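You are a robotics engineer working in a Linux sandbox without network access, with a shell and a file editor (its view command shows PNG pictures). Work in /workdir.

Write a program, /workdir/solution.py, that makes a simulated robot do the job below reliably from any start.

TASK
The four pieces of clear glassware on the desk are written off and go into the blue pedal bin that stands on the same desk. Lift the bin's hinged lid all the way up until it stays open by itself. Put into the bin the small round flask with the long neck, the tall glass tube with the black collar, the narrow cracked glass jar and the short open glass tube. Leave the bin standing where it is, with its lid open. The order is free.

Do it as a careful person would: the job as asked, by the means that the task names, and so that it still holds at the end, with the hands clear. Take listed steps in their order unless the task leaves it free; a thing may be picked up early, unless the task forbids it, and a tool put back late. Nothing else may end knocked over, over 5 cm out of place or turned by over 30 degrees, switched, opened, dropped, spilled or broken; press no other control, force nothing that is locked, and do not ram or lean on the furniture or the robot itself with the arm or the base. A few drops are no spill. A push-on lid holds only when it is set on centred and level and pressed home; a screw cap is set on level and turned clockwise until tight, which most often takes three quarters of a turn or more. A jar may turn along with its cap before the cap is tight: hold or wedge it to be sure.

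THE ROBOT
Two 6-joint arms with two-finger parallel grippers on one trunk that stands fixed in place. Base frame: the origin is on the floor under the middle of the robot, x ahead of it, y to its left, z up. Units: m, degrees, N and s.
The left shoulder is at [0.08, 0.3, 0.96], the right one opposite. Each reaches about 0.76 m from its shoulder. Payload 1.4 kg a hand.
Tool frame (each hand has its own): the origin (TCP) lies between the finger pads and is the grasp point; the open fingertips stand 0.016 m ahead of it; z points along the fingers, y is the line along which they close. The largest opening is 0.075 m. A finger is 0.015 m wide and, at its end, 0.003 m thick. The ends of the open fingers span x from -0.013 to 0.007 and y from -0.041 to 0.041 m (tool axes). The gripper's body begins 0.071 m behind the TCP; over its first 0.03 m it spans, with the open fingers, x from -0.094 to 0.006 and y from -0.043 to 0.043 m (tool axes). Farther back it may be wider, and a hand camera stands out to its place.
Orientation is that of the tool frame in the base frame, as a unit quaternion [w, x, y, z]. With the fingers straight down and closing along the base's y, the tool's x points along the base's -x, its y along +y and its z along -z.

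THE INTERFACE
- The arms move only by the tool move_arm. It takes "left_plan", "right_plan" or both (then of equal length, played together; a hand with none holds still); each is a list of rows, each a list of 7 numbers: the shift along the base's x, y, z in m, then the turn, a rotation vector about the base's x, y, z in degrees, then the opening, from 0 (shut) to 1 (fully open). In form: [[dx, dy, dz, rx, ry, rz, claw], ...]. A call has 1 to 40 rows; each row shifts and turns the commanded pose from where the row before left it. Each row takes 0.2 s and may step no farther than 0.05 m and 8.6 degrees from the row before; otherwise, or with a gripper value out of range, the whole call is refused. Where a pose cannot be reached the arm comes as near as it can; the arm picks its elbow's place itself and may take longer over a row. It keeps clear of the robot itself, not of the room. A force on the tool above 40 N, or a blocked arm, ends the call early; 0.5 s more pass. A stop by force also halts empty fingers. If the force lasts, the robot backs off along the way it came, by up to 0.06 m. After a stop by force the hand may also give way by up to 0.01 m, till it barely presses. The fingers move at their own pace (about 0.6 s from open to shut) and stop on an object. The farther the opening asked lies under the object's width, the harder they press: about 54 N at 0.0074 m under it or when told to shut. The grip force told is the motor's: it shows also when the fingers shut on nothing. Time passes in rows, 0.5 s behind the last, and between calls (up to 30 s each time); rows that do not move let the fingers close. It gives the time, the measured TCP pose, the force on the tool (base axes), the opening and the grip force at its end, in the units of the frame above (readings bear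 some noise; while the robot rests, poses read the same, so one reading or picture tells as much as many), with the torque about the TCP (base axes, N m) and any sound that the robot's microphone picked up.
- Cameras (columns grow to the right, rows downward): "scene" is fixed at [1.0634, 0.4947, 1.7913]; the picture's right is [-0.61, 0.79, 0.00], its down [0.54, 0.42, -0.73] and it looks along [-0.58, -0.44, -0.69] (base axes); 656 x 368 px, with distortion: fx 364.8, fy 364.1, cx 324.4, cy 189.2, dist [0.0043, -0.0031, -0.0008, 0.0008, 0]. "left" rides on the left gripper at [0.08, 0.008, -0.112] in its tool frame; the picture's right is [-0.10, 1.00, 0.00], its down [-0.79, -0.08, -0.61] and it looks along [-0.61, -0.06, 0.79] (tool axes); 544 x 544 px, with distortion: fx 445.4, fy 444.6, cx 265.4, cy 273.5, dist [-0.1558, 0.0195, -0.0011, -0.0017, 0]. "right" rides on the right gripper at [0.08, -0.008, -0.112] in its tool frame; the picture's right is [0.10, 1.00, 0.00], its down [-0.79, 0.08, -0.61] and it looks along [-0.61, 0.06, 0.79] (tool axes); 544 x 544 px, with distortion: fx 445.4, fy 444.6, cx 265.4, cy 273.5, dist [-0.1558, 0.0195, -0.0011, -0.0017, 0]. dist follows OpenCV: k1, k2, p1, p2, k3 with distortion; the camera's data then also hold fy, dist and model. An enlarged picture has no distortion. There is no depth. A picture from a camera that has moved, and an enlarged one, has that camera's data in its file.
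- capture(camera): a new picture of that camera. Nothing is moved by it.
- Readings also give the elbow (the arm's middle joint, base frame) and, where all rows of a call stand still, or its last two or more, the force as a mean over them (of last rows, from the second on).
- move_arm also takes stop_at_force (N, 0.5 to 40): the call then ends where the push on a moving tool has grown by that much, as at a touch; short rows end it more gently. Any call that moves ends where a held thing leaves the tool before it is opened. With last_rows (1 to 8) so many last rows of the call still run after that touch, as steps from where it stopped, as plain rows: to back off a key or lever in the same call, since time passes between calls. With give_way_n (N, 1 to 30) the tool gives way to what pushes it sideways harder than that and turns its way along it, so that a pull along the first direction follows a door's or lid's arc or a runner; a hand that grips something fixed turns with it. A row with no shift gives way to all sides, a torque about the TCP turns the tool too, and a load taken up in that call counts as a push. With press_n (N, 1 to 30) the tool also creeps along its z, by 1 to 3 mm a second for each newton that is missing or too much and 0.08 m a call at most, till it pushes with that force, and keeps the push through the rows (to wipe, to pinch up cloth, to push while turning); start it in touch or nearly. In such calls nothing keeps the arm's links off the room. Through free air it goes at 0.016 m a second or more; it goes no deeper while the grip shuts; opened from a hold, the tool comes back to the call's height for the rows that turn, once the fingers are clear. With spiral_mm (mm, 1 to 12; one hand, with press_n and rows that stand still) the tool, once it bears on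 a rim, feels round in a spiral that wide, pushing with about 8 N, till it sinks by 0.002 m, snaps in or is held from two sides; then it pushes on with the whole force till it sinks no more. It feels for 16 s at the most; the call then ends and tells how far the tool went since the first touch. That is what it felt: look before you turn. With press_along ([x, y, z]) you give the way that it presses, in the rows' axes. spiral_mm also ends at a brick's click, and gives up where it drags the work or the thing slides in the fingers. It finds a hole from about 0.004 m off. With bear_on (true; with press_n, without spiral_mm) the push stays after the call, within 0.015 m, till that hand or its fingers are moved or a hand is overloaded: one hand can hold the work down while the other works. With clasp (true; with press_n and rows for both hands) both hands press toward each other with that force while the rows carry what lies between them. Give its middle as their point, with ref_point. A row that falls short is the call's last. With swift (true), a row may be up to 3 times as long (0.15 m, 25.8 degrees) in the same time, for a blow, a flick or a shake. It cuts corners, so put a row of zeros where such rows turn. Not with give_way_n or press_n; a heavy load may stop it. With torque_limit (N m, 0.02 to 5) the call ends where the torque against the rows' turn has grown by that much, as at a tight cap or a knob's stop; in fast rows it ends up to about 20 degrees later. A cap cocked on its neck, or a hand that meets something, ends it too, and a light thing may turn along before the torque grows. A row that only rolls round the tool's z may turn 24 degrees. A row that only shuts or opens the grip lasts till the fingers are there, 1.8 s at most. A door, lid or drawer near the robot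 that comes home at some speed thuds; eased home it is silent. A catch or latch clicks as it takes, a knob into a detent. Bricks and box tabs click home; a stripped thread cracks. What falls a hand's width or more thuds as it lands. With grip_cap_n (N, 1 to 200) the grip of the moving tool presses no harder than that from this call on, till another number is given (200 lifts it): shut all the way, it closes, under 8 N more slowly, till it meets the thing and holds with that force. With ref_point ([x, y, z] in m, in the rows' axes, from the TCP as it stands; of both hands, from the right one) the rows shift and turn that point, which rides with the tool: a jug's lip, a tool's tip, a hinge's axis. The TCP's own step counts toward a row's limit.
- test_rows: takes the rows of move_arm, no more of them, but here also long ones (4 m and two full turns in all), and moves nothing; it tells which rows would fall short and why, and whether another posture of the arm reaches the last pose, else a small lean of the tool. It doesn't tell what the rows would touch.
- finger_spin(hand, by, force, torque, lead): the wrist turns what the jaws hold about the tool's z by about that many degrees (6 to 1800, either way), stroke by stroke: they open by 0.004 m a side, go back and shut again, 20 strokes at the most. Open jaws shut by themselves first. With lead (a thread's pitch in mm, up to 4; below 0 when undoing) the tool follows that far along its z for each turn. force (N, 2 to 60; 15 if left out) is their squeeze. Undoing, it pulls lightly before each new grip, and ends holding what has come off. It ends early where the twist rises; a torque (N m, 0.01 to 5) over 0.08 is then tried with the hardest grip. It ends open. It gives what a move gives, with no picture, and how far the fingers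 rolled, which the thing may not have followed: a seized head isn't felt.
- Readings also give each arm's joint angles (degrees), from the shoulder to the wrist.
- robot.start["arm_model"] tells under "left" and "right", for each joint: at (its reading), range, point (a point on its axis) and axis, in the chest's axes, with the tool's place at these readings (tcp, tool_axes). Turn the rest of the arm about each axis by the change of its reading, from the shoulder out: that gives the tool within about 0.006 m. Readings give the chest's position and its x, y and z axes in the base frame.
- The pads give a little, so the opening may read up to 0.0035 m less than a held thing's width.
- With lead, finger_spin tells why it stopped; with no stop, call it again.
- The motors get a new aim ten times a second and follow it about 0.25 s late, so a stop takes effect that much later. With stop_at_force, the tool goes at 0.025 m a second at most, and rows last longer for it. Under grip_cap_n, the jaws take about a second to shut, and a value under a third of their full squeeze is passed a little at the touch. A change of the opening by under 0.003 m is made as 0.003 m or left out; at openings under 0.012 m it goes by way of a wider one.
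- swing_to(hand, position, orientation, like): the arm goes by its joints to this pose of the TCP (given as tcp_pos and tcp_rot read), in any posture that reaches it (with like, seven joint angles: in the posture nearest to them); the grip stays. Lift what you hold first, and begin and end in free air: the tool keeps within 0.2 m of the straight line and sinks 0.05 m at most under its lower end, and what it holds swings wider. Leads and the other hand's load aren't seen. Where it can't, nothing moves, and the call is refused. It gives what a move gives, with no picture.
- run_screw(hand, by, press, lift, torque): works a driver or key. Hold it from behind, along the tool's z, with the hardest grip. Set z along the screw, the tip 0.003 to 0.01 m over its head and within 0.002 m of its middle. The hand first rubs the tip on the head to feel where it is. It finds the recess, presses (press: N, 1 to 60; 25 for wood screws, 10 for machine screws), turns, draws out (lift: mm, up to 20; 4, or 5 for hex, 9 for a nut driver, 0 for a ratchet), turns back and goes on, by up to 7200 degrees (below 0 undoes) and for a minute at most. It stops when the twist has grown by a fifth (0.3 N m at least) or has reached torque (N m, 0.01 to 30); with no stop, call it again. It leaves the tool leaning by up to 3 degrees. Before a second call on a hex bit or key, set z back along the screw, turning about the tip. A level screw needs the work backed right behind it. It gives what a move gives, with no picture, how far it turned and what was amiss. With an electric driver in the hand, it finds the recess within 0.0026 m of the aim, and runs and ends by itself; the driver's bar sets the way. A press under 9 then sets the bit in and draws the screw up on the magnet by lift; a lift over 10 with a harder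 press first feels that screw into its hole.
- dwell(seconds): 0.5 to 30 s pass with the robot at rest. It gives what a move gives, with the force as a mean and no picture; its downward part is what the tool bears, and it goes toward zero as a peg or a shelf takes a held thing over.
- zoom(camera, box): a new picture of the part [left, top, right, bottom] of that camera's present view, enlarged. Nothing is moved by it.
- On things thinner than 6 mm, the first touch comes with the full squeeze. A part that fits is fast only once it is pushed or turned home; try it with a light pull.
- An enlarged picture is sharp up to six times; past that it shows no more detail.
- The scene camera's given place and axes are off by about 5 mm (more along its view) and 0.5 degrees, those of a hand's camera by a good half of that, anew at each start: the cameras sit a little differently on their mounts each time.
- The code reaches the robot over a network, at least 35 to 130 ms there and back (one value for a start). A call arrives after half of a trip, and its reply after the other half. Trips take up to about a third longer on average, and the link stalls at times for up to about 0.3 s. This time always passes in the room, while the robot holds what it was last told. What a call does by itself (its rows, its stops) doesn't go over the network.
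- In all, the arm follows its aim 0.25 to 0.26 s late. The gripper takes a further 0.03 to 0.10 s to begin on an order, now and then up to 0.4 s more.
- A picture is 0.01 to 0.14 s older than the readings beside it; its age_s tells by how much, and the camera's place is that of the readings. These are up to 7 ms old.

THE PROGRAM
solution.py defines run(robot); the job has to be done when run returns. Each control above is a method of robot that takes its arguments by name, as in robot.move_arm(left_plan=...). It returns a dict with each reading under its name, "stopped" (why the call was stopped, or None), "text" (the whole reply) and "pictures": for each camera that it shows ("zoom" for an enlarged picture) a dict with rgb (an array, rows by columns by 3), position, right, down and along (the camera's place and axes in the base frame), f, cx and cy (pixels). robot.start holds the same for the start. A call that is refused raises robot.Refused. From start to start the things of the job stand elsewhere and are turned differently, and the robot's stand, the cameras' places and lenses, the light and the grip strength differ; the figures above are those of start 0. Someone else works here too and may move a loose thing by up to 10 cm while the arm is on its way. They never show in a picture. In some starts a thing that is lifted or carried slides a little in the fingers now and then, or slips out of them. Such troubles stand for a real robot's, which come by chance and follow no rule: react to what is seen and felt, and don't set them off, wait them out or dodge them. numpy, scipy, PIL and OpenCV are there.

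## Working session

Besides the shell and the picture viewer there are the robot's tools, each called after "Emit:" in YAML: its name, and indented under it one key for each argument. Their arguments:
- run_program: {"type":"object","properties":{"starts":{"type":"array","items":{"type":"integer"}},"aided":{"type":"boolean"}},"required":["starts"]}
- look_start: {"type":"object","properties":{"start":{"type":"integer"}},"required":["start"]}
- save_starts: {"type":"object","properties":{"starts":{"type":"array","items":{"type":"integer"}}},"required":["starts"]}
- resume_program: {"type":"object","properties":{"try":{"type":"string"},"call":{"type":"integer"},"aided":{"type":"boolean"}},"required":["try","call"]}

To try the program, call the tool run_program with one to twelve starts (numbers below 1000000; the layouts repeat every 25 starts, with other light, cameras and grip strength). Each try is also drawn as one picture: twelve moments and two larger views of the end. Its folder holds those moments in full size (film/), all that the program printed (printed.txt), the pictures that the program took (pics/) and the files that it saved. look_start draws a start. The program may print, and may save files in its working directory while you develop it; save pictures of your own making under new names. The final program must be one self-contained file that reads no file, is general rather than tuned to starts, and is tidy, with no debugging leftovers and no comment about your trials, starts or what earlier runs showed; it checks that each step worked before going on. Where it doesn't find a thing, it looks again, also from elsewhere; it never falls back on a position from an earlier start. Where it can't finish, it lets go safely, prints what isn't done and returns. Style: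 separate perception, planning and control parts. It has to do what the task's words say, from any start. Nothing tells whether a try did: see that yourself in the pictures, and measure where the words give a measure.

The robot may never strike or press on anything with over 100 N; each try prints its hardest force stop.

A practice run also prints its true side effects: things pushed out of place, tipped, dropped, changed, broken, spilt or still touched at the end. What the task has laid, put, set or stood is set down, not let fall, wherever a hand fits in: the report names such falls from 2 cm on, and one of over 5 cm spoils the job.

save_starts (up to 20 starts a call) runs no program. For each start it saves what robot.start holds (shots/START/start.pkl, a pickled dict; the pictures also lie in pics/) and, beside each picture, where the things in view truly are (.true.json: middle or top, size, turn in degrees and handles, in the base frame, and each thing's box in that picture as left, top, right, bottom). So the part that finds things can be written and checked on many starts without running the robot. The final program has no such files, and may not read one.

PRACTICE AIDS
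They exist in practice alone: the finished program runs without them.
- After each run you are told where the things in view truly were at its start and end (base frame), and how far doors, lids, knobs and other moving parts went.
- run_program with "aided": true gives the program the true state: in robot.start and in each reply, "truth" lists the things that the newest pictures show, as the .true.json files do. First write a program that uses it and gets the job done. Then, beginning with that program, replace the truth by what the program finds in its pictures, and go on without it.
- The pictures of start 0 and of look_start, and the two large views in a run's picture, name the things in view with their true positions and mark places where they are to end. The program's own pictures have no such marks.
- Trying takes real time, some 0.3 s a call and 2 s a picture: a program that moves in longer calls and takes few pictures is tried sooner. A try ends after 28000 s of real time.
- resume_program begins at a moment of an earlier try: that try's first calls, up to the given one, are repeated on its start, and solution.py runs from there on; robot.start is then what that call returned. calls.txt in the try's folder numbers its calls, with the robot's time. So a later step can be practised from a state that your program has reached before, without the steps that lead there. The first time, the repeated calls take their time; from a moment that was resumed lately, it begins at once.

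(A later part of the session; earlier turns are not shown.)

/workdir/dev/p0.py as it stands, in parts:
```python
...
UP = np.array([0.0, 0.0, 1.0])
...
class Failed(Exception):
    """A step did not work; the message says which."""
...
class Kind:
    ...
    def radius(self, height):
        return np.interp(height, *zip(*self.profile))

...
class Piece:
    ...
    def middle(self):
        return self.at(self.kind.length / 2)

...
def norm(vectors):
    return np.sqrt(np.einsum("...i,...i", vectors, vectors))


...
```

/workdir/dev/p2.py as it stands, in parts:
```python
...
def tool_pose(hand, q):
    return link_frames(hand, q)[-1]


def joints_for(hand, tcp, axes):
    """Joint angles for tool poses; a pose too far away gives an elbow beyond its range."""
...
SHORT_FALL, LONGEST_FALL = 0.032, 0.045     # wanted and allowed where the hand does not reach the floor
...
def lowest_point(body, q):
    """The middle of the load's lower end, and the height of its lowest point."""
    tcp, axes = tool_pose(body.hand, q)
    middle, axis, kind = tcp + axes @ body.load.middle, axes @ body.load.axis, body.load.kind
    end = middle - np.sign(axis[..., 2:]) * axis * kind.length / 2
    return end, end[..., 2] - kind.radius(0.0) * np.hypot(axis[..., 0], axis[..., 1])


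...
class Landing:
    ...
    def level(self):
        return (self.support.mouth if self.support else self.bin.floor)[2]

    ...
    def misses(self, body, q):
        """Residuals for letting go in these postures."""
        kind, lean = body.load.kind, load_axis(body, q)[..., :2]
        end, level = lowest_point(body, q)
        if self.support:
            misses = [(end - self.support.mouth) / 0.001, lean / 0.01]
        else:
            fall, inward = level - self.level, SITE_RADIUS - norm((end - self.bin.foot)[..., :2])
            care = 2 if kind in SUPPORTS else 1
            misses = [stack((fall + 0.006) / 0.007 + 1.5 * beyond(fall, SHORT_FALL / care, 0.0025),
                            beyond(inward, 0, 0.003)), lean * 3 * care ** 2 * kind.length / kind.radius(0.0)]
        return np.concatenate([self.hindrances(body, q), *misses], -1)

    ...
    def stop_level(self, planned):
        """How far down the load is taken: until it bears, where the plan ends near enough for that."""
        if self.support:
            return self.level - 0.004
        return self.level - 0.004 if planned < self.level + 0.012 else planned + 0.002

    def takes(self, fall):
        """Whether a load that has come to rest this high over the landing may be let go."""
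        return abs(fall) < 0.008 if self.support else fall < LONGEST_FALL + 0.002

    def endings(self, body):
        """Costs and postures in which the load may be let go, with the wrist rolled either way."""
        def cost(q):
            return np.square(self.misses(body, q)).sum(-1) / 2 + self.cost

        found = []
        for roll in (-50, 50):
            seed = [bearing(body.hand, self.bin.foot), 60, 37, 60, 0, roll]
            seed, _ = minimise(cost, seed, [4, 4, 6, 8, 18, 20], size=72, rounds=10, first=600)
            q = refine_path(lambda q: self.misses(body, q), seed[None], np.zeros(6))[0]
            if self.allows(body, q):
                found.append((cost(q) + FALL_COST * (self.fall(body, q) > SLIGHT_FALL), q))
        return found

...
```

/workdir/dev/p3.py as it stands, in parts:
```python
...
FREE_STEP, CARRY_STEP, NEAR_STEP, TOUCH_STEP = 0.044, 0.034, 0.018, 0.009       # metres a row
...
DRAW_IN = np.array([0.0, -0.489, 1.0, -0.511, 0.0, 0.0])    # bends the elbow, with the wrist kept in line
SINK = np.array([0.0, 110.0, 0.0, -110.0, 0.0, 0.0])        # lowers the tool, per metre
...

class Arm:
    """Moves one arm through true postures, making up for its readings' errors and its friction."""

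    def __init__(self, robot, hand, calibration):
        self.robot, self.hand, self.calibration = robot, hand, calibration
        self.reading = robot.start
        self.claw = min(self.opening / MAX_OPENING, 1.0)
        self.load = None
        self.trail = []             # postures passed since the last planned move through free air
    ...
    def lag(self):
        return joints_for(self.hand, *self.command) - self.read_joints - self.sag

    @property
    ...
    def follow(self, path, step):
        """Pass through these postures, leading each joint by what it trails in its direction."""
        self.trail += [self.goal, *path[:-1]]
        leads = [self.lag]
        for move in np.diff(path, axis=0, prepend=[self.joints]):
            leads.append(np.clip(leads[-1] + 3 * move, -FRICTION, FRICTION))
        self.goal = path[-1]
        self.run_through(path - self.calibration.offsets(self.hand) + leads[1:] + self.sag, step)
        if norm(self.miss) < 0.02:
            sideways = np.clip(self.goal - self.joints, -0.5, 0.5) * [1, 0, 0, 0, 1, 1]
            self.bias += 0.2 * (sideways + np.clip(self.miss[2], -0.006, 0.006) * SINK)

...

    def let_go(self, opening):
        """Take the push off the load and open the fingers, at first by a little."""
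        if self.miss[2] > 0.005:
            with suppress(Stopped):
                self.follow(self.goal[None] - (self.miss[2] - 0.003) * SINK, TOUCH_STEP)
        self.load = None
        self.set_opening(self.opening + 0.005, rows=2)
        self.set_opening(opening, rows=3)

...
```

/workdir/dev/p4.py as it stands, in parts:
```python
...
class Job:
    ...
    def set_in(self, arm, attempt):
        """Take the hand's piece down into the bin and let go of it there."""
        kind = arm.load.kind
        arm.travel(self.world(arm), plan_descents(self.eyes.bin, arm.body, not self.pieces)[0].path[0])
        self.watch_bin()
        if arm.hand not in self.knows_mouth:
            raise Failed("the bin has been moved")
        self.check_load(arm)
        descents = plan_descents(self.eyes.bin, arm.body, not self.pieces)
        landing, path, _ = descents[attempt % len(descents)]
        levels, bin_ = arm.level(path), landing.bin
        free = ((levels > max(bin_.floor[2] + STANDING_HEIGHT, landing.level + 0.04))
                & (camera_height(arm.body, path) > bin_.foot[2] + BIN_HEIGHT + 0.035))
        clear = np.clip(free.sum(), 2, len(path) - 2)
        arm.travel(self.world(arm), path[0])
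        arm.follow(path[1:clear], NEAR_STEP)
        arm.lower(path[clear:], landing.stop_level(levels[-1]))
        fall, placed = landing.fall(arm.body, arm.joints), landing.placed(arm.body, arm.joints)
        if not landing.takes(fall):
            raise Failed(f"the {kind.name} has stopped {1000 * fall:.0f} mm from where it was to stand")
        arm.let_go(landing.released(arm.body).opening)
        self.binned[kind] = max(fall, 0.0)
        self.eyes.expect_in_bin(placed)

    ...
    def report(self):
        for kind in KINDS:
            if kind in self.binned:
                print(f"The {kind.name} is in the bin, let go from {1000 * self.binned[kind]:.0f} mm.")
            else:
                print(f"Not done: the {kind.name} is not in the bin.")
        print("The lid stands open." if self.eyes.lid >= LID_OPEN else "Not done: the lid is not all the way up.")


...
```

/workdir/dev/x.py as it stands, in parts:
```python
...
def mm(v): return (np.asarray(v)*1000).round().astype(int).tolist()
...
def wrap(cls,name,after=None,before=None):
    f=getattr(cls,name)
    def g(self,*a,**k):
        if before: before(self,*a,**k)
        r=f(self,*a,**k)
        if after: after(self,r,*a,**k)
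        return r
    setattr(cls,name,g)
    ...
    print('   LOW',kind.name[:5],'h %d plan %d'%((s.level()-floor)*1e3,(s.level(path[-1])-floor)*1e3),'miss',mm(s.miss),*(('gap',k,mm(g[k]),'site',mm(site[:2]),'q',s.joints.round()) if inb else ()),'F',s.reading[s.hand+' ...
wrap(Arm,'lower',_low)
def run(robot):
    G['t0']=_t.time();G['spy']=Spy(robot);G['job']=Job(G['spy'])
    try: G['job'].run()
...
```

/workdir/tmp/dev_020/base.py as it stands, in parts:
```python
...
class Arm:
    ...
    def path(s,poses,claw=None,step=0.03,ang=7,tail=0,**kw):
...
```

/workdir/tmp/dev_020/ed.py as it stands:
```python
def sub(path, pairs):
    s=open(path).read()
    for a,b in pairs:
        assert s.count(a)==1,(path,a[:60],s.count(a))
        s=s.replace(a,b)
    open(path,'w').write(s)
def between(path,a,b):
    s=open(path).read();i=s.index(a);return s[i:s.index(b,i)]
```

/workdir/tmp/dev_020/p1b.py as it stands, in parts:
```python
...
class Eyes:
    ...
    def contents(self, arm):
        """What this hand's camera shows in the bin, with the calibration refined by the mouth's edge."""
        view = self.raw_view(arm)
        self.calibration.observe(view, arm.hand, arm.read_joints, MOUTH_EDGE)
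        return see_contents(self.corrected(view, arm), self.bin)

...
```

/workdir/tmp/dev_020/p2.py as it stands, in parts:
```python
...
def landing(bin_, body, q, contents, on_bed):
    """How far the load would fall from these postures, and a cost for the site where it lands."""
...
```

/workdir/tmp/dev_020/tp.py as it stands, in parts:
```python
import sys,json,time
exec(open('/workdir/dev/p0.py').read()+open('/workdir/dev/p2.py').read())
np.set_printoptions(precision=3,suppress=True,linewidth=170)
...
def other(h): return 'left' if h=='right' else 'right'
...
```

```bash
cd /workdir && cat > dev/e.py <<'E'
from ed import *
sub('dev/p3.py',[
("class Arm:",'''def in_line(q, other):
    """A posture with its elbow brought near the other's; the robot holds the tool's pose, not the elbow."""
    apart = other[2] - q[2]
    return q + (apart - np.clip(apart, -0.5, 0.5)) * DRAW_IN


class Arm:'''),
("        return joints_for(self.hand, *self.command) - self.read_joints - self.sag\n",
"""        aim = joints_for(self.hand, *self.command) - self.sag
        return aim - in_line(self.read_joints, aim)
"""),
("prepend=[self.joints]):","prepend=[in_line(self.joints, self.goal)]):"),
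("    def let_go(self, opening):",'''    def centre(self, last, mouth):
        """Lift the load off the mouth that it has met near the posture `last`, and bring it over its middle."""
        tcp, axes = tool_pose(self.hand, last)
        tcp += (self.level() - self.level(last) + 0.002) * UP
        for attempt in range(5):
            aside = (lowest_point(self.body, self.joints)[0] - mouth) * [1, 1, 0]
            if norm(aside) < 0.0015 + 0.0003 * attempt:
                return
            tcp -= 0.7 * aside * (attempt > 0)
            for lift in (0.008, 0.0):
                self.follow(joints_for(self.hand, tcp, axes)[None] - lift * SINK, TOUCH_STEP)

    def let_go(self, opening):'''),
])
sub('dev/p2.py',[
(between('dev/p2.py','    def takes(self, fall):','    def endings'),'''    def takes(self, body, q):
        """Whether a load that has come to rest in this posture may be let go."""
        if not self.support:
            return self.fall(body, q) < LONGEST_FALL + 0.002
        aside = norm((lowest_point(body, q)[0] - self.support.mouth)[:2])
        return abs(self.fall(body, q)) < 0.012 and aside < self.support.kind.radius(1.0) / 2

'''),
("""        if self.support:
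            return self.level - 0.004
        return self.level - 0.004 if planned < self.level + 0.012 else planned + 0.002
""","""        return self.level - 0.004 if planned < self.level + 0.012 else planned + 0.002
"""),
])
sub('dev/p4.py',[
("""        fall, placed = landing.fall""","""        if landing.support and landing.fall(arm.body, arm.joints) < 0.012:
            arm.centre(path[-1], landing.support.mouth)
        fall, placed = landing.fall"""),
("""        if not landing.takes(fall):
            raise Failed(f"the {kind.name} has stopped {1000 * fall:.0f} mm from where it was to stand")
""","""        if not landing.takes(arm.body, arm.joints):
            raise Failed(f"the {kind.name} has not come to where it was to stand")
"""),
("""                print(f"The {kind.name} is in the bin, let go from {1000 * self.binned[kind]:.0f} mm.")
""","""                tipped = "" if self.eyes.contents[kind].upright else " It has tipped over."
                print(f"The {kind.name} is in the bin, let go from {1000 * self.binned[kind]:.0f} mm.{tipped}")
"""),
])
sub('dev/x.py',[("wrap(Arm,'lower',_low)\n","wrap(Arm,'lower',_low)\nwrap(Arm,'centre',lambda s,r,last,mouth:print('   LOW centred',((lowest_point(s.body,s.joints)[0]-mouth)*1e3).round(1),'call',G['spy'].n))\n")])
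E
PYTHONPATH=dev python3 dev/e.py; ./mk x
```

```text
2389 solution.py
```

Emit:
run_program:
  starts: [210,242,207,215,218,220]

```text
start 210: the program ran to its end; ended at 607 s after 268 calls; force stops 0; side effects: corrosion tube was dropped, not set down; corrosion tube was let fall 19 cm into its place; viscometer tube was let fall 3 cm into its place; picture: runs/044_start210/film.png
truly, at the start (base frame, m): broken glass bin lid middle [0.64, 0.049, 1.093], turned to -0.0 degrees (shut 0.0, open 94.0); cracked jar middle [0.556, 0.319, 0.792], turned -75.0 degrees; broken glass bin middle [0.64, 0.05, 0.902], turned 0.0 degrees; volumetric flask middle [0.539, -0.282, 0.81], turned 9.0 degrees; corrosion tube middle [0.702, 0.293, 0.785], turned -53.0 degrees; viscometer tube middle [0.715, -0.275, 0.815], turned 21.0 degrees; broken glass bin pedal middle [0.64, -0.1, 0.769], turned to -0.0 degrees (shut 0.0, open 6.0)
truly, at the end (base frame, m): broken glass bin lid middle [0.64, 0.198, 1.204], turned to 94.0 degrees (shut 0.0, open 94.0); cracked jar middle [0.696, 0.096, 0.986], turned -69.0 degrees; broken glass bin middle [0.64, 0.05, 0.902], turned 0.0 degrees; volumetric flask middle [0.667, -0.005, 0.834], turned 19.0 degrees; corrosion tube middle [0.58, 0.055, 0.771], turned -143.0 degrees; viscometer tube middle [0.696, 0.093, 0.839], turned 86.0 degrees
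truly, parts that move: broken glass bin lid turns from 0 (shut) to 94 (open) degrees: -0 at the start, -0 to 94 on the way, 94 at the end; broken glass bin pedal turns from 0 (shut) to 6 (open) degrees: -0 at the start, -0 to -0 on the way, -0 at the end
he measured  call 168
   bin l rim 31/32 [0.6 0.3 0.  0.8 1.9 6.8] [639, 54, 731]
   peek#49 [('fl', [26, -55, 1], 0, ''), ('ta', [53, 42, 1], 0, '')]
   watch lid 94 head -1
ROUTE cracked jar left 74.0 0.032 None call 179 T 412
   fit#51 crack sc 1.13 moved [-7, -2, -3] tilt 0.2 err 
   fit#52 short sc 0.87 moved [-8, -2, 1] tilt 1.4 err 
   fit#53 crack sc 1.22 moved [0, -3, 1] tilt 0.4 err 
      slide err [0, 0, 1]
   fit#54 crack sc 1.22 moved [-1, 3, -1] tilt 0.2 err 
      slide err [1, 0, 1]
   fit#55 crack sc 1.26 moved [0, 0, 0] tilt 0.2 err 
   shut 0.0352 30.3
      slide err [2, 0, 2]
   fit#56 crack sc 1.20 moved [-1, 0, 0] tilt 1.0 err 
   load open 35.2 over 31 slant 73
   fit#57 crack sc 1.21 moved [0, 0, 1] tilt 1.0 err 
   load open 35.2 over 31 slant 74
   LOW crack h 172 plan 171 miss [0, -1, 6] gap [52 53 38] [-17, -4, 10] site [55, 40] q [-29.  61.  30.  25. -51. -21.] F [-2.7, 2.8, -0.4] err  tilt 0 call 210
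   LOW centred [-0.8  1.3  6.4] call 214
   bin l rim 30/31 [0.6 0.3 0.  0.7 2.  6.8] [639, 54, 731]
   peek#59 [('fl', [25, -54, 1], 0, ''), ('ta', [52, 42, 4], 0, ''), ('cr', [53, 44, 171], 0, '')]
   watch lid 94 head -1
ROUTE short tube left 61.0 0.032 None call 223 T 507
   fit#61 short sc 1.21 moved [-2, -2, 0] tilt 0.1 err 
   fit#62 short sc 1.12 moved [-2, -3, -2] tilt 0.3 err 
      slide err [1, -1, 1]
   fit#63 short sc 0.98 moved [0, 0, 1] tilt 0.2 err 
      slide err [1, 1, 1]
   fit#64 short sc 1.02 moved [1, 3, 0] tilt 0.2 err 
   shut 0.0347 30.1
      slide err [1, 1, -4]
   fit#65 short sc 0.97 moved [-2, 0, 0] tilt 0.7 err 
   load open 34.7 over 31 slant 60
   fit#66 short sc 0.96 moved [0, 1, -1] tilt 0.9 err 
   load open 34.7 over 31 slant 60
   LOW short h 161 plan 160 miss [6, -3, 6] gap [52 53 54] [-16, -5, 6] site [37, -62] q [-23.  63.  24.  33.  17.  11.] F [-1.4, 0.6, 0.7] err  tilt 2 call 252
   LOW centred [-1.5  1.1  6.3] call 258
   heard thud call 259
   bin l rim 28/31 [0.6 0.3 0.  0.7 2.  6.8] [639, 54, 731]
   peek#68 [('fl', [26, -55, 2], 0, ''), ('ta', [52, 42, 5], 0, ''), ('cr', [53, 44, 171], 0, ''), ('sh', [-31, -41, 19], 89, '')]
   watch lid 94 head -1
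The flask is in the bin, let go from 26 mm.
The tall tube with the collar is in the bin, let go from 32 mm.
The cracked jar is in the bin, let go from 6 mm.
The short tube is in the bin, let go from 6 mm. It has tipped over.
The lid stands open.
calls 268 {'move_arm': 960, 'capture': 68, 'zoom': 6, 'swing_to': 2} T 607 cpu 185 t 1278

start 242: the program ran to its end; ended at 614 s after 267 calls; force stops 0; side effects: corrosion tube was dropped, not set down; corrosion tube was let fall 20 cm into its place; picture: runs/044_start242/film.png
truly, at the start (base frame, m): broken glass bin lid middle [0.64, 0.049, 1.093], turned to -0.0 degrees (shut 0.0, open 94.0); cracked jar middle [0.526, 0.36, 0.792], turned 72.0 degrees; broken glass bin middle [0.64, 0.05, 0.902], turned 0.0 degrees; volumetric flask middle [0.531, -0.27, 0.81], turned -137.0 degrees; corrosion tube middle [0.551, 0.253, 0.785], turned 86.0 degrees; viscometer tube middle [0.716, -0.211, 0.815], turned 165.0 degrees; broken glass bin pedal middle [0.64, -0.1, 0.769], turned to -0.0 degrees (shut 0.0, open 6.0)
truly, at the end (base frame, m): broken glass bin lid middle [0.641, 0.199, 1.204], turned to 94.0 degrees (shut 0.0, open 94.0); cracked jar middle [0.697, 0.102, 0.986], turned 122.0 degrees; broken glass bin middle [0.64, 0.051, 0.902], turned 0.0 degrees; volumetric flask middle [0.665, -0.007, 0.834], turned -115.0 degrees; corrosion tube middle [0.579, 0.043, 0.771], turned 51.0 degrees; viscometer tube middle [0.698, 0.098, 0.839], turned -132.0 degrees
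truly, parts that move: broken glass bin lid turns from 0 (shut) to 94 (open) degrees: -0 at the start, -0 to 94 on the way, 94 at the end; broken glass bin pedal turns from 0 (shut) to 6 (open) degrees: -0 at the start, -0 to -0 on the way, -0 at the end
 tilt 3 call 165
   bin l rim 34/35 [ 0.1  0.5 -0.1  1.2 -0.1  3.1] [639, 56, 730]
   peek#43 [('fl', [23, -59, 2], 0, ''), ('ta', [56, 45, 2], 0, '')]
   watch lid 94 head -1
ROUTE cracked jar left 74.0 0.032 None call 175 T 412
   fit#45 crack sc 1.24 moved [-10, 8, -4] tilt 0.3 err 
   fit#46 short sc 0.92 moved [-12, 8, 0] tilt 1.1 err 
   fit#47 crack sc 1.26 moved [1, 1, 1] tilt 0.4 err 
      slide err [2, -1, 2]
   fit#48 crack sc 1.22 moved [-1, -1, -1] tilt 0.2 err 
      slide err [2, 1, 1]
   fit#49 crack sc 1.21 moved [0, -1, 0] tilt 0.2 err 
   shut 0.0353 28.9
      slide err [1, 0, -2]
   fit#50 crack sc 1.18 moved [0, 0, 1] tilt 0.4 err 
   load open 35.3 over 31 slant 74
   fit#51 crack sc 1.19 moved [2, 1, 1] tilt 2.2 err 
   load open 35.3 over 33 slant 76
   LOW crack h 171 plan 172 miss [3, -2, 7] gap [52 53 38] [-18, -5, 3] site [64, 43] q [-29.  63.  31.  20. -55. -20.] F [-10.5, 6.0, -0.7] err  tilt 2 call 207
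   LOW centred [-0.1  0.7  6.4] call 211
   bin l rim 32/33 [ 0.1  0.5 -0.1  1.2 -0.2  3.1] [639, 56, 730]
   peek#53 [('fl', [24, -59, 3], 0, ''), ('ta', [55, 44, 4], 0, ''), ('cr', [55, 47, 172], 0, '')]
   watch lid 94 head -1
ROUTE short tube left 61.0 0.032 None call 222 T 516
   fit#55 short sc 1.10 moved [-7, 5, -4] tilt 0.4 err 
   fit#56 short sc 1.09 moved [-1, 3, 1] tilt 0.3 err 
      slide err [-2, 1, 0]
   fit#57 short sc 1.13 moved [1, -2, 0] tilt 0.3 err 
      slide err [1, -1, -1]
   fit#58 short sc 1.19 moved [0, 0, 0] tilt 0.0 err 
   shut 0.0353 29.1
      slide err [1, 0, 0]
   fit#59 short sc 1.12 moved [-3, 0, 0] tilt 2.3 err 
   load open 35.3 over 33 slant 59
   fit#60 short sc 0.98 moved [0, -1, 0] tilt 0.7 err 
   load open 35.3 over 33 slant 59
   LOW short h 159 plan 162 miss [4, -2, 6] gap [52 53 54] [-20, -8, 3] site [31, -63] q [-22.  63.  25.  33.  21.  13.] F [4.4, -2.0, 2.3] err  tilt 2 call 252
   LOW centred [-0.8  0.8  5.6] call 256
   heard thud call 258
   bin l rim 31/35 [ 0.1  0.5 -0.1  1.3 -0.2  3.1] [639, 56, 730]
   peek#62 [('fl', [24, -58, 4], 0, ''), ('ta', [55, 45, 6], 0, ''), ('cr', [55, 47, 172], 0, ''), ('sh', [-20, -44, 22], 90, '')]
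   watch lid 94 head -0
The flask is in the bin, let go from 28 mm.
The tall tube with the collar is in the bin, let go from 29 mm.
The cracked jar is in the bin, let go from 6 mm.
The short tube is in the bin, let go from 5 mm. It has tipped over.
The lid stands open.
calls 267 {'move_arm': 990, 'capture': 67, 'zoom': 6} T 613 cpu 176 t 1291

start 207: the program ran to its end; ended at 797 s after 312 calls; force stops 0; side effects: none; picture: runs/044_start207/film.png
truly, at the start (base frame, m): broken glass bin lid middle [0.59, 0.049, 1.093], turned to -0.0 degrees (shut 0.0, open 94.0); cracked jar middle [0.527, 0.412, 0.792], turned -45.0 degrees; broken glass bin middle [0.59, 0.05, 0.902], turned 0.0 degrees; volumetric flask middle [0.472, -0.244, 0.81], turned -86.0 degrees; corrosion tube middle [0.575, 0.324, 0.785], turned 40.0 degrees; viscometer tube middle [0.689, -0.308, 0.815], turned -56.0 degrees; broken glass bin pedal middle [0.59, -0.1, 0.769], turned to -0.0 degrees (shut 0.0, open 6.0)
truly, at the end (base frame, m): broken glass bin lid middle [0.59, 0.198, 1.204], turned to 94.0 degrees (shut 0.0, open 94.0); cracked jar middle [0.595, 0.003, 0.816], turned -147.0 degrees; broken glass bin middle [0.59, 0.05, 0.902], turned 0.0 degrees; volumetric flask middle [0.631, 0.107, 0.834], turned -18.0 degrees; corrosion tube middle [0.639, 0.016, 0.979], turned 7.0 degrees; viscometer tube middle [0.641, 0.014, 0.839], turned -28.0 degrees; broken glass bin pedal middle [0.59, -0.1, 0.769], turned to -0.0 degrees (shut 0.0, open 6.0)
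truly, parts that move: broken glass bin lid turns from 0 (shut) to 94 (open) degrees: -0 at the start, -0 to 94 on the way, 94 at the end; broken glass bin pedal turns from 0 (shut) to 6 (open) degrees: -0 at the start, -0 to -0 on the way, -0 at the end
 sc 1.45 moved [0, -1, 0] tilt 0.8 err 
   load open 30.7 over 31 slant 50
   fit#64 tall  sc 1.49 moved [0, 0, 1] tilt 0.2 err 
   load open 30.7 over 31 slant 50
   LOW tall  h -1 plan 3 miss [1, 0, 0] F [-0.3, 0.6, 0.3] err  tilt 0 call 228
      slide err [3, 1, 2]
   watch lid 94 head -3
ROUTE tall tube with the collar left 51.0 0.013 None call 233 T 582
   fit#66 tall  sc 1.32 moved [4, -6, 1] tilt 0.4 err 
   fit#67 tall  sc 1.29 moved [0, 5, 2] tilt 0.3 err 
      slide err [-1, 1, 2]
   fit#68 tall  sc 1.25 moved [1, 0, 0] tilt 0.9 err 
      slide err [-1, 1, 2]
   fit#69 tall  sc 1.50 moved [0, 0, 0] tilt 0.2 err 
   shut 0.0315 29.1
      slide err [-1, 1, 1]
   fit#70 tall  sc 1.43 moved [2, -2, 1] tilt 0.3 err 
   load open 31.5 over 12 slant 51
   fit#71 tall  sc 1.40 moved [2, -1, -1] tilt 0.3 err 
   load open 30.9 over 10 slant 51
   LOW tall  h 14 plan 15 miss [-3, 0, -1] gap [71 47 51] [4, 9, 9] site [56, -38] q [-23.  60.  38.  34.  14.  13.] F [-6.7, 2.6, -1.7] err  tilt 1 call 261
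   bin l rim 33/35 [ 0.4 -0.   0.3 -0.7  2.5  1.9] [592, 47, 731]
   peek#73 [('cr', [4, -47, 0], 0, ''), ('fl', [39, 55, 3], 0, ''), ('ta', [47, -35, 4], 0, '')]
   watch lid 94 head -3
ROUTE short tube left 61.0 0.032 None call 271 T 686
   fit#75 short sc 1.26 moved [-4, -3, -2] tilt 0.7 err 
   fit#76 short sc 1.02 moved [2, -2, -1] tilt 0.2 err 
      slide err [-1, 0, 0]
   fit#77 short sc 0.97 moved [1, 0, 0] tilt 0.8 err 
      slide err [-1, -1, 0]
   fit#78 short sc 1.04 moved [1, 1, 0] tilt 0.2 err 
   shut 0.0351 26.9
      slide err [-1, 0, 1]
   fit#79 short sc 1.07 moved [-1, 0, 1] tilt 0.7 err 
   load open 35.1 over 33 slant 60
   fit#80 short sc 0.87 moved [0, 1, -1] tilt 0.2 err 
   load open 35.1 over 32 slant 61
   LOW short h 175 plan 173 miss [-1, 1, 6] gap [52 53 51] [-16, -5, 5] site [50, -35] q [-25.  43.  57.  18.   6.   3.] F [0.3, 0.1, 1.0] err  tilt 0 call 301
   LOW centred [-0.9 -1.5  7.6] call 303
   bin l rim 34/35 [ 0.4 -0.   0.3 -0.7  2.5  1.9] [592, 47, 731]
   peek#82 [('cr', [4, -48, 0], 0, ''), ('fl', [38, 55, 3], 0, ''), ('ta', [47, -35, 6], 0, ''), ('sh', [46, -36, 174], 0, '')]
   watch lid 94 head -3
The flask is in the bin, let go from 11 mm.
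The tall tube with the collar is in the bin, let go from 14 mm.
The cracked jar is in the bin, let go from 31 mm.
The short tube is in the bin, let go from 8 mm.
The lid stands open.
calls 312 {'move_arm': 1233, 'capture': 90, 'zoom': 12, 'swing_to': 2} T 797 cpu 296 t 1708

start 215: the program ran to its end; ended at 715 s after 290 calls; force stops 0; side effects: none; picture: runs/044_start215/film.png
truly, at the start (base frame, m): broken glass bin lid middle [0.59, 0.049, 1.093], turned to -0.0 degrees (shut 0.0, open 94.0); cracked jar middle [0.52, 0.367, 0.792], turned -132.0 degrees; broken glass bin middle [0.59, 0.05, 0.902], turned 0.0 degrees; volumetric flask middle [0.648, -0.174, 0.81], turned -98.0 degrees; corrosion tube middle [0.582, 0.254, 0.785], turned -15.0 degrees; viscometer tube middle [0.714, -0.279, 0.815], turned 170.0 degrees; broken glass bin pedal middle [0.59, -0.1, 0.769], turned to -0.0 degrees (shut 0.0, open 6.0)
truly, at the end (base frame, m): broken glass bin lid middle [0.59, 0.198, 1.204], turned to 94.0 degrees (shut 0.0, open 94.0); cracked jar middle [0.603, 0.001, 0.816], turned 127.0 degrees; broken glass bin middle [0.59, 0.05, 0.902], turned 0.0 degrees; volumetric flask middle [0.631, 0.113, 0.834], turned -25.0 degrees; corrosion tube middle [0.654, 0.054, 0.979], turned 27.0 degrees; viscometer tube middle [0.656, 0.053, 0.839], turned -139.0 degrees; broken glass bin pedal middle [0.591, -0.1, 0.769], turned to -0.0 degrees (shut 0.0, open 6.0)
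truly, parts that move: broken glass bin lid turns from 0 (shut) to 94 (open) degrees: -0 at the start, -0 to 94 on the way, 94 at the end; broken glass bin pedal turns from 0 (shut) to 6 (open) degrees: -0 at the start, -0 to -0 on the way, -0 at the end
01 T 487
   fit#56 tall  sc 1.31 moved [-8, -6, 1] tilt 0.6 err 
   fit#57 tall  sc 1.35 moved [-1, 5, 2] tilt 0.5 err 
      slide err [-1, 2, 1]
   fit#58 tall  sc 1.35 moved [1, 0, 0] tilt 0.4 err 
      slide err [0, 1, 3]
   fit#59 tall  sc 1.56 moved [1, -1, 0] tilt 1.3 err 
      slide err [0, 1, 1]
   fit#60 tall  sc 1.58 moved [1, 0, 0] tilt 0.6 err 
   shut 0.0314 28.4
      slide err [-1, 2, -2]
   fit#61 tall  sc 1.39 moved [-1, 0, 0] tilt 0.0 err 
   load open 31.4 over 12 slant 51
   fit#62 tall  sc 1.43 moved [3, 0, -1] tilt 0.2 err 
   load open 31.2 over 11 slant 52
   LOW tall  h 14 plan 14 miss [-3, 1, 0] gap [71 51 47] [6, 6, 7] site [62, 1] q [-27.  56.  46.  32. -22. -18.] F [-12.4, 7.4, -2.5] err  tilt 1 call 231
   bin l rim 36/38 [0.4 0.2 0.2 1.3 0.  1.2] [590, 55, 731]
   peek#64 [('cr', [12, -49, 0], 1, ''), ('fl', [38, 63, 0], 0, ''), ('ta', [62, 3, 3], 0, '')]
   watch lid 94 head 0
ROUTE short tube left 61.0 0.032 None call 241 T 589
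   fit#66 short sc 1.24 moved [-11, 1, -1] tilt 0.1 err 
   fit#67 short sc 0.89 moved [0, 1, 0] tilt 0.4 err 
      slide err [-2, 1, 1]
   fit#68 short sc 0.75 moved [1, -1, 0] tilt 0.6 err 
      slide err [0, 0, 3]
   fit#69 short sc 0.71 moved [-1, 0, 0] tilt 0.5 err 
      slide err [-1, 2, 1]
   fit#70 short sc 0.71 moved [0, 2, 0] tilt 0.4 err 
   shut 0.0343 27.7
      slide err [-2, -1, 0]
   fit#71 short sc 0.75 moved [1, 0, 2] tilt 0.5 err 
   fit#72 short sc 0.75 moved [1, 0, 14] tilt 0.4 err 
   fit#73 short sc 0.36 moved [-1, 1, 4] tilt 0.2 err 
   fit#74 short sc 0.75 moved [0, 0, -13] tilt 2.1 err 
   fit#75 short sc 0.75 moved [1, 0, -10] tilt 0.5 err 
   load open 34.3 over 34 slant 60
   fit#76 short sc 1.10 moved [4, 0, 0] tilt 2.2 err 
   load open 32.9 over 34 slant 63
   LOW short h 173 plan 172 miss [-1, 0, 6] gap [52 53 45] [-16, -5, 6] site [65, 3] q [-29.  46.  54.  23. -31. -19.] F [-6.3, 3.1, -1.4] err  tilt 0 call 273
   LOW centred [-1.2  1.8  4.4] call 279
   bin l rim 35/36 [ 0.5  0.2  0.2  1.3 -0.   1.2] [590, 55, 731]
   peek#78 [('cr', [12, -49, -1], 1, ''), ('fl', [38, 64, 0], 0, ''), ('ta', [61, 4, 6], 0, ''), ('sh', [61, 6, 173], 0, '')]
   watch lid 94 head 0
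The flask is in the bin, let go from 15 mm.
The tall tube with the collar is in the bin, let go from 14 mm.
The cracked jar is in the bin, let go from 30 mm.
The short tube is in the bin, let go from 4 mm.
The lid stands open.
calls 290 {'move_arm': 1105, 'capture': 79, 'zoom': 5} T 715 cpu 250 t 1512

start 218: the program ran to its end; ended at 633 s after 234 calls; force stops 0; side effects: none; picture: runs/044_start218/film.png
truly, at the start (base frame, m): broken glass bin lid middle [0.59, 0.049, 1.093], turned to -0.0 degrees (shut 0.0, open 94.0); cracked jar middle [0.581, 0.25, 0.792], turned 117.0 degrees; broken glass bin middle [0.59, 0.05, 0.902], turned 0.0 degrees; volumetric flask middle [0.48, -0.301, 0.81], turned 170.0 degrees; corrosion tube middle [0.582, 0.366, 0.785], turned -48.0 degrees; viscometer tube middle [0.484, -0.198, 0.815], turned 13.0 degrees; broken glass bin pedal middle [0.59, -0.1, 0.769], turned to -0.0 degrees (shut 0.0, open 6.0)
truly, at the end (base frame, m): broken glass bin lid middle [0.591, 0.2, 1.204], turned to 94.0 degrees (shut 0.0, open 94.0); cracked jar middle [0.61, 0.0, 0.816], turned 115.0 degrees; broken glass bin middle [0.591, 0.052, 0.902], turned 0.0 degrees; volumetric flask middle [0.555, -0.011, 0.834], turned 154.0 degrees; corrosion tube middle [0.635, 0.097, 0.979], turned -5.0 degrees; viscometer tube middle [0.635, 0.095, 0.839], turned 86.0 degrees; broken glass bin pedal middle [0.592, -0.098, 0.769], turned to -0.0 degrees (shut 0.0, open 6.0)
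truly, parts that move: broken glass bin lid turns from 0 (shut) to 94 (open) degrees: -0 at the start, -0 to 94 on the way, 94 at the end; broken glass bin pedal turns from 0 (shut) to 6 (open) degrees: -0 at the start, -0 to -0 on the way, -0 at the end
slide err [-2, 1, 0]
   fit#35 flask sc 1.21 moved [2, 0, 0] tilt 0.7 err 
   load open 13.8 over 33 slant 43
   fit#36 flask sc 1.39 moved [0, 1, 0] tilt 0.7 err 
   load open 13.8 over 33 slant 43
   LOW flask h -1 plan 3 miss [-1, 1, 1] F [0.3, -1.4, 2.5] err  tilt 0 call 141
      slide err [1, 1, 1]
   watch lid 94 head 1
ROUTE flask left 51.0 0.013 None call 146 T 391
   fit#38 flask sc 1.19 moved [-5, -8, 2] tilt 0.6 err 
   fit#39 flask sc 1.36 moved [2, 2, 1] tilt 0.4 err 
      slide err [1, 0, 1]
   fit#40 flask sc 1.42 moved [1, 0, 0] tilt 0.2 err 
      slide err [0, 0, 1]
   fit#41 flask sc 1.53 moved [-1, 1, 1] tilt 0.5 err 
   shut 0.0135 32.3
      slide err [0, 0, -7]
   fit#42 flask sc 1.31 moved [-2, 0, 0] tilt 0.9 err 
   load open 13.5 over 13 slant 50
   fit#43 flask sc 1.38 moved [0, 0, 0] tilt 0.6 err 
   load open 13.5 over 13 slant 49
   LOW flask h 5 plan 11 miss [1, 0, 5] gap [53 71 52] [-3, -2, 1] site [-38, -72] q [-24.  64.  32.  57.  44.  50.] F [-8.6, 2.3, -0.9] err  tilt 2 call 178
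   bin l rim 33/36 [-0.8  0.1  0.2 -0.1 -0.2  3.7] [589, 51, 730]
   peek#45 [('cr', [14, -55, -1], 0, ''), ('ta', [41, 40, 1], 0, ''), ('fl', [-42, -62, 1], 1, '')]
   watch lid 94 head 1
ROUTE short tube left 74.0 0.022 None call 189 T 508
   fit#47 short sc 1.18 moved [-18, -6, -9] tilt 0.6 err 
   fit#48 short sc 1.16 moved [7, 1, -3] tilt 0.5 err 
      slide err [1, -1, 0]
   fit#49 short sc 1.22 moved [-1, -3, 0] tilt 0.4 err 
      slide err [0, -1, 1]
   fit#50 short sc 1.23 moved [-2, 0, -1] tilt 0.0 err 
   shut 0.0354 25.9
      slide err [1, 0, -4]
   fit#51 short sc 1.19 moved [1, 0, 4] tilt 0.2 err 
   load open 35.4 over 24 slant 75
   fit#52 short sc 1.15 moved [0, 0, 0] tilt 1.0 err 
   load open 35.4 over 24 slant 74
   LOW short h 168 plan 171 miss [2, -1, 5] gap [52 53 38] [-20, -8, 1] site [50, 38] q [-33.  60.  30.  43. -65. -41.] F [-0.1, -0.1, 1.8] err  tilt 1 call 220
   LOW centred [-0.1  0.6 -1.6] call 224
   bin l rim 33/35 [-0.8  0.2  0.2 -0.1 -0.2  3.7] [589, 51, 730]
   peek#54 [('cr', [14, -55, -1], 0, ''), ('ta', [39, 41, 5], 0, ''), ('fl', [-39, -64, 1], 0, ''), ('sh', [43, 42, 171], 0, '')]
   watch lid 94 head 1
The flask is in the bin, let go from 5 mm.
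The tall tube with the collar is in the bin, let go from 14 mm.
The cracked jar is in the bin, let go from 34 mm.
The short tube is in the bin, let go from 0 mm.
The lid stands open.
calls 234 {'move_arm': 976, 'capture': 62, 'zoom': 7} T 633 cpu 237 t 1336

start 220: the program ran to its end; ended at 620 s after 220 calls; force stops 0; side effects: glass bin was pushed out of place; picture: runs/044_start220/film.png
truly, at the start (base frame, m): broken glass bin lid middle [0.59, 0.049, 1.093], turned to -0.0 degrees (shut 0.0, open 94.0); cracked jar middle [0.469, 0.338, 0.792], turned 112.0 degrees; broken glass bin middle [0.59, 0.05, 0.902], turned 0.0 degrees; volumetric flask middle [0.535, -0.186, 0.81], turned 158.0 degrees; corrosion tube middle [0.672, 0.375, 0.785], turned -34.0 degrees; viscometer tube middle [0.695, -0.255, 0.815], turned 153.0 degrees; broken glass bin pedal middle [0.59, -0.1, 0.769], turned to -0.0 degrees (shut 0.0, open 6.0)
truly, at the end (base frame, m): broken glass bin lid middle [0.845, 0.28, 1.204], turned to 94.0 degrees (shut 0.0, open 94.0); cracked jar middle [0.469, 0.338, 0.792], turned 112.0 degrees; broken glass bin middle [0.774, 0.15, 0.902], turned -29.0 degrees; volumetric flask middle [0.535, -0.186, 0.81], turned 158.0 degrees; corrosion tube middle [0.672, 0.375, 0.785], turned -34.0 degrees; viscometer tube middle [0.695, -0.255, 0.815], turned 153.0 degrees
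truly, parts that move: broken glass bin lid turns from 0 (shut) to 94 (open) degrees: -0 at the start, -0 to 94 on the way, 94 at the end; broken glass bin pedal turns from 0 (shut) to 6 (open) degrees: -0 at the start, -0 to -0 on the way, -0 at the end
, 0.56), ('cr', 0.51), ('ta', 0.48)] missing ['fl', 'cr']
   found [('cr', 0.73), ('cr', 0.72), ('cr', 0.61), ('cr', 0.28), ('fl', 0.2), ('cr', 0.04)] missing ['fl', 'cr']
   found [] missing ['fl', 'cr']
   found [('cr', -0.18), ('cr', -0.23), ('cr', -0.27), ('fl', -0.29)] missing ['fl', 'cr']
   found [] missing ['fl', 'cr']
   found [] missing ['fl', 'cr']
   found [] missing ['fl', 'cr']
   found [] missing ['fl', 'cr']
   found [] missing ['fl', 'cr']
   found [('fl', -0.22), ('fl', -0.33), ('fl', -0.35), ('cr', -0.39), ('fl', -0.39), ('cr', -0.4)] missing ['fl', 'cr']
   found [('cr', 0.25)] missing ['fl', 'cr']
   found [('cr', 0.14), ('cr', 0.1)] missing ['fl', 'cr']
   found [('cr', 0.42), ('cr', 0.23)] missing ['fl', 'cr']
   found [('cr', 0.06), ('cr', -0.07), ('cr', -0.09), ('cr', -0.1), ('fl', -0.12), ('fl', -0.25)] missing ['fl', 'cr']
   found [] missing ['fl', 'cr']
   found [('fl', -0.21)] missing ['fl', 'cr']
   found [] missing ['fl', 'cr']
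   found [('fl', -0.17), ('cr', -0.29), ('cr', -0.3), ('cr', -0.31), ('cr', -0.35), ('fl', -0.35)] missing ['fl', 'cr']
Trouble: no piece is found within reach
   watch lid 93 head -28
   found [('ta', 1.25), ('sh', 1.0), ('sh', 0.99), ('cr', 0.56), ('cr', 0.51), ('ta', 0.47)] missing ['fl', 'cr']
   found [('cr', 0.71), ('cr', 0.71), ('cr', 0.61), ('cr', 0.28), ('cr', 0.03), ('cr', -0.14)] missing ['fl', 'cr']
   found [('cr', 0.15)] missing ['fl', 'cr']
   found [('cr', -0.15), ('cr', -0.25), ('cr', -0.26), ('cr', -0.34)] missing ['fl', 'cr']
   found [] missing ['fl', 'cr']
   found [] missing ['fl', 'cr']
   found [] missing ['fl', 'cr']
   found [] missing ['fl', 'cr']
   found [] missing ['fl', 'cr']
   found [('cr', 0.02)] missing ['fl', 'cr']
   found [('cr', 0.25)] missing ['fl', 'cr']
   found [] missing ['fl', 'cr']
   found [('cr', 0.43), ('cr', 0.23)] missing ['fl', 'cr']
   found [('cr', 0.07), ('cr', 0.07), ('cr', -0.05), ('cr', -0.06)] missing ['fl', 'cr']
   found [] missing ['fl', 'cr']
   found [] missing ['fl', 'cr']
   found [] missing ['fl', 'cr']
   found [('cr', -0.07), ('cr', -0.11), ('cr', -0.12), ('cr', -0.15)] missing ['fl', 'cr']
Trouble: no piece is found within reach
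   watch lid 93 head -28
Not done: the flask is not in the bin.
Not done: the tall tube with the collar is not in the bin.
Not done: the cracked jar is not in the bin.
Not done: the short tube is not in the bin.
The lid stands open.
calls 220 {'move_arm': 681, 'capture': 77, 'zoom': 65} T 611 cpu 305 t 1184
```

```bash
cd /workdir; head -42 runs/044_start220/printed.txt | cut -c1-170; sed -n 20,40p runs/044_start220/calls.txt | tr '\n' ';'
```

```text
   watch lid 0 head 0
   found [('sh', 1.13), ('cr', 0.66), ('ta', 0.6), ('sh', 0.27), ('ta', 0.21), ('sh', 0.15)] missing ['fl', 'cr']
   bin r body 6/46 [0. 0. 0. 0. 0. 0.] [752, -98, 730]
   bin r body 2/49 [0. 0. 0. 0. 0. 0.] [752, -98, 730]
   bin r body 8/70 [0. 0. 0. 0. 0. 0.] [752, -98, 730]
   bin r body 2/48 [0. 0. 0. 0. 0. 0.] [752, -98, 730]
   bin r body 2/46 [0. 0. 0. 0. 0. 0.] [752, -98, 730]
   bin l body 26/41 [-0.9 -0.5 -0.7 -2.5  0.5  3.8] [756, -71, 729]
   bin l body 1/52 [-0.9 -0.5 -0.7 -2.5  0.5  3.8] [756, -71, 729]
   bin l body 0/49 [-0.9 -0.5 -0.7 -2.5  0.5  3.8] [756, -71, 729]
   bin l body 24/64 [-1.2 -1.7 -1.3  5.2  0.5 -0.7] [737, -51, 726]
   found [('cr', 0.62), ('cr', 0.27), ('cr', 0.04), ('cr', 0.03)] missing ['fl']
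   found [('fl', 0.21), ('fl', -0.08), ('fl', -0.23), ('fl', -0.34), ('fl', -0.36), ('fl', -0.43)] missing ['fl']
   found [] missing ['fl']
   found [('fl', -0.19), ('fl', -0.25)] missing ['fl']
   found [] missing ['fl']
   found [('fl', -0.07), ('fl', -0.12), ('fl', -0.25), ('fl', -0.35)] missing ['fl']
   found [] missing ['fl']
   found [] missing ['fl']
   found [] missing ['fl']
   found [] missing ['fl']
   found [] missing ['fl']
   found [('fl', -0.22)] missing ['fl']
   found [] missing ['fl']
   found [('fl', -0.32), ('fl', -0.33), ('fl', -0.44), ('fl', -0.6)] missing ['fl']
   found [] missing ['fl']
   found [] missing ['fl']
   found [] missing ['fl']
   found [('fl', -0.19), ('fl', -0.2), ('fl', -0.27), ('fl', -0.28)] missing ['fl']
   BIN moved 182.7 
   watch lid 2 head -4
LID right call 69 T 177
   shut 0.0 12.5
      slide err [6, -18, -2]
      slide err [9, -18, -1]
      slide err [9, -18, -1]
   BIN moved 54.0 
   watch lid 23 head -22
   heard thud call 77
   BIN moved 4.8 
   watch lid 23 head -22
      slide err [0, 1, -14]
20 40.0 s move_arm;21 44.1 s move_arm;22 44.2 s capture;23 50.6 s move_arm;24 50.6 s capture;25 53.6 s move_arm;26 55.8 s move_arm;27 55.8 s capture;28 60.3 s move_arm;29 60.3 s capture;30 64.6 s move_arm;31 64.7 s zoom;32 65.3 s zoom;33 65.9 s zoom;34 66.2 s zoom;35 66.8 s zoom;36 69.5 s zoom;37 71.8 s zoom;38 73.7 s zoom;39 79.7 s move_arm;40 79.8 s capture;
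```

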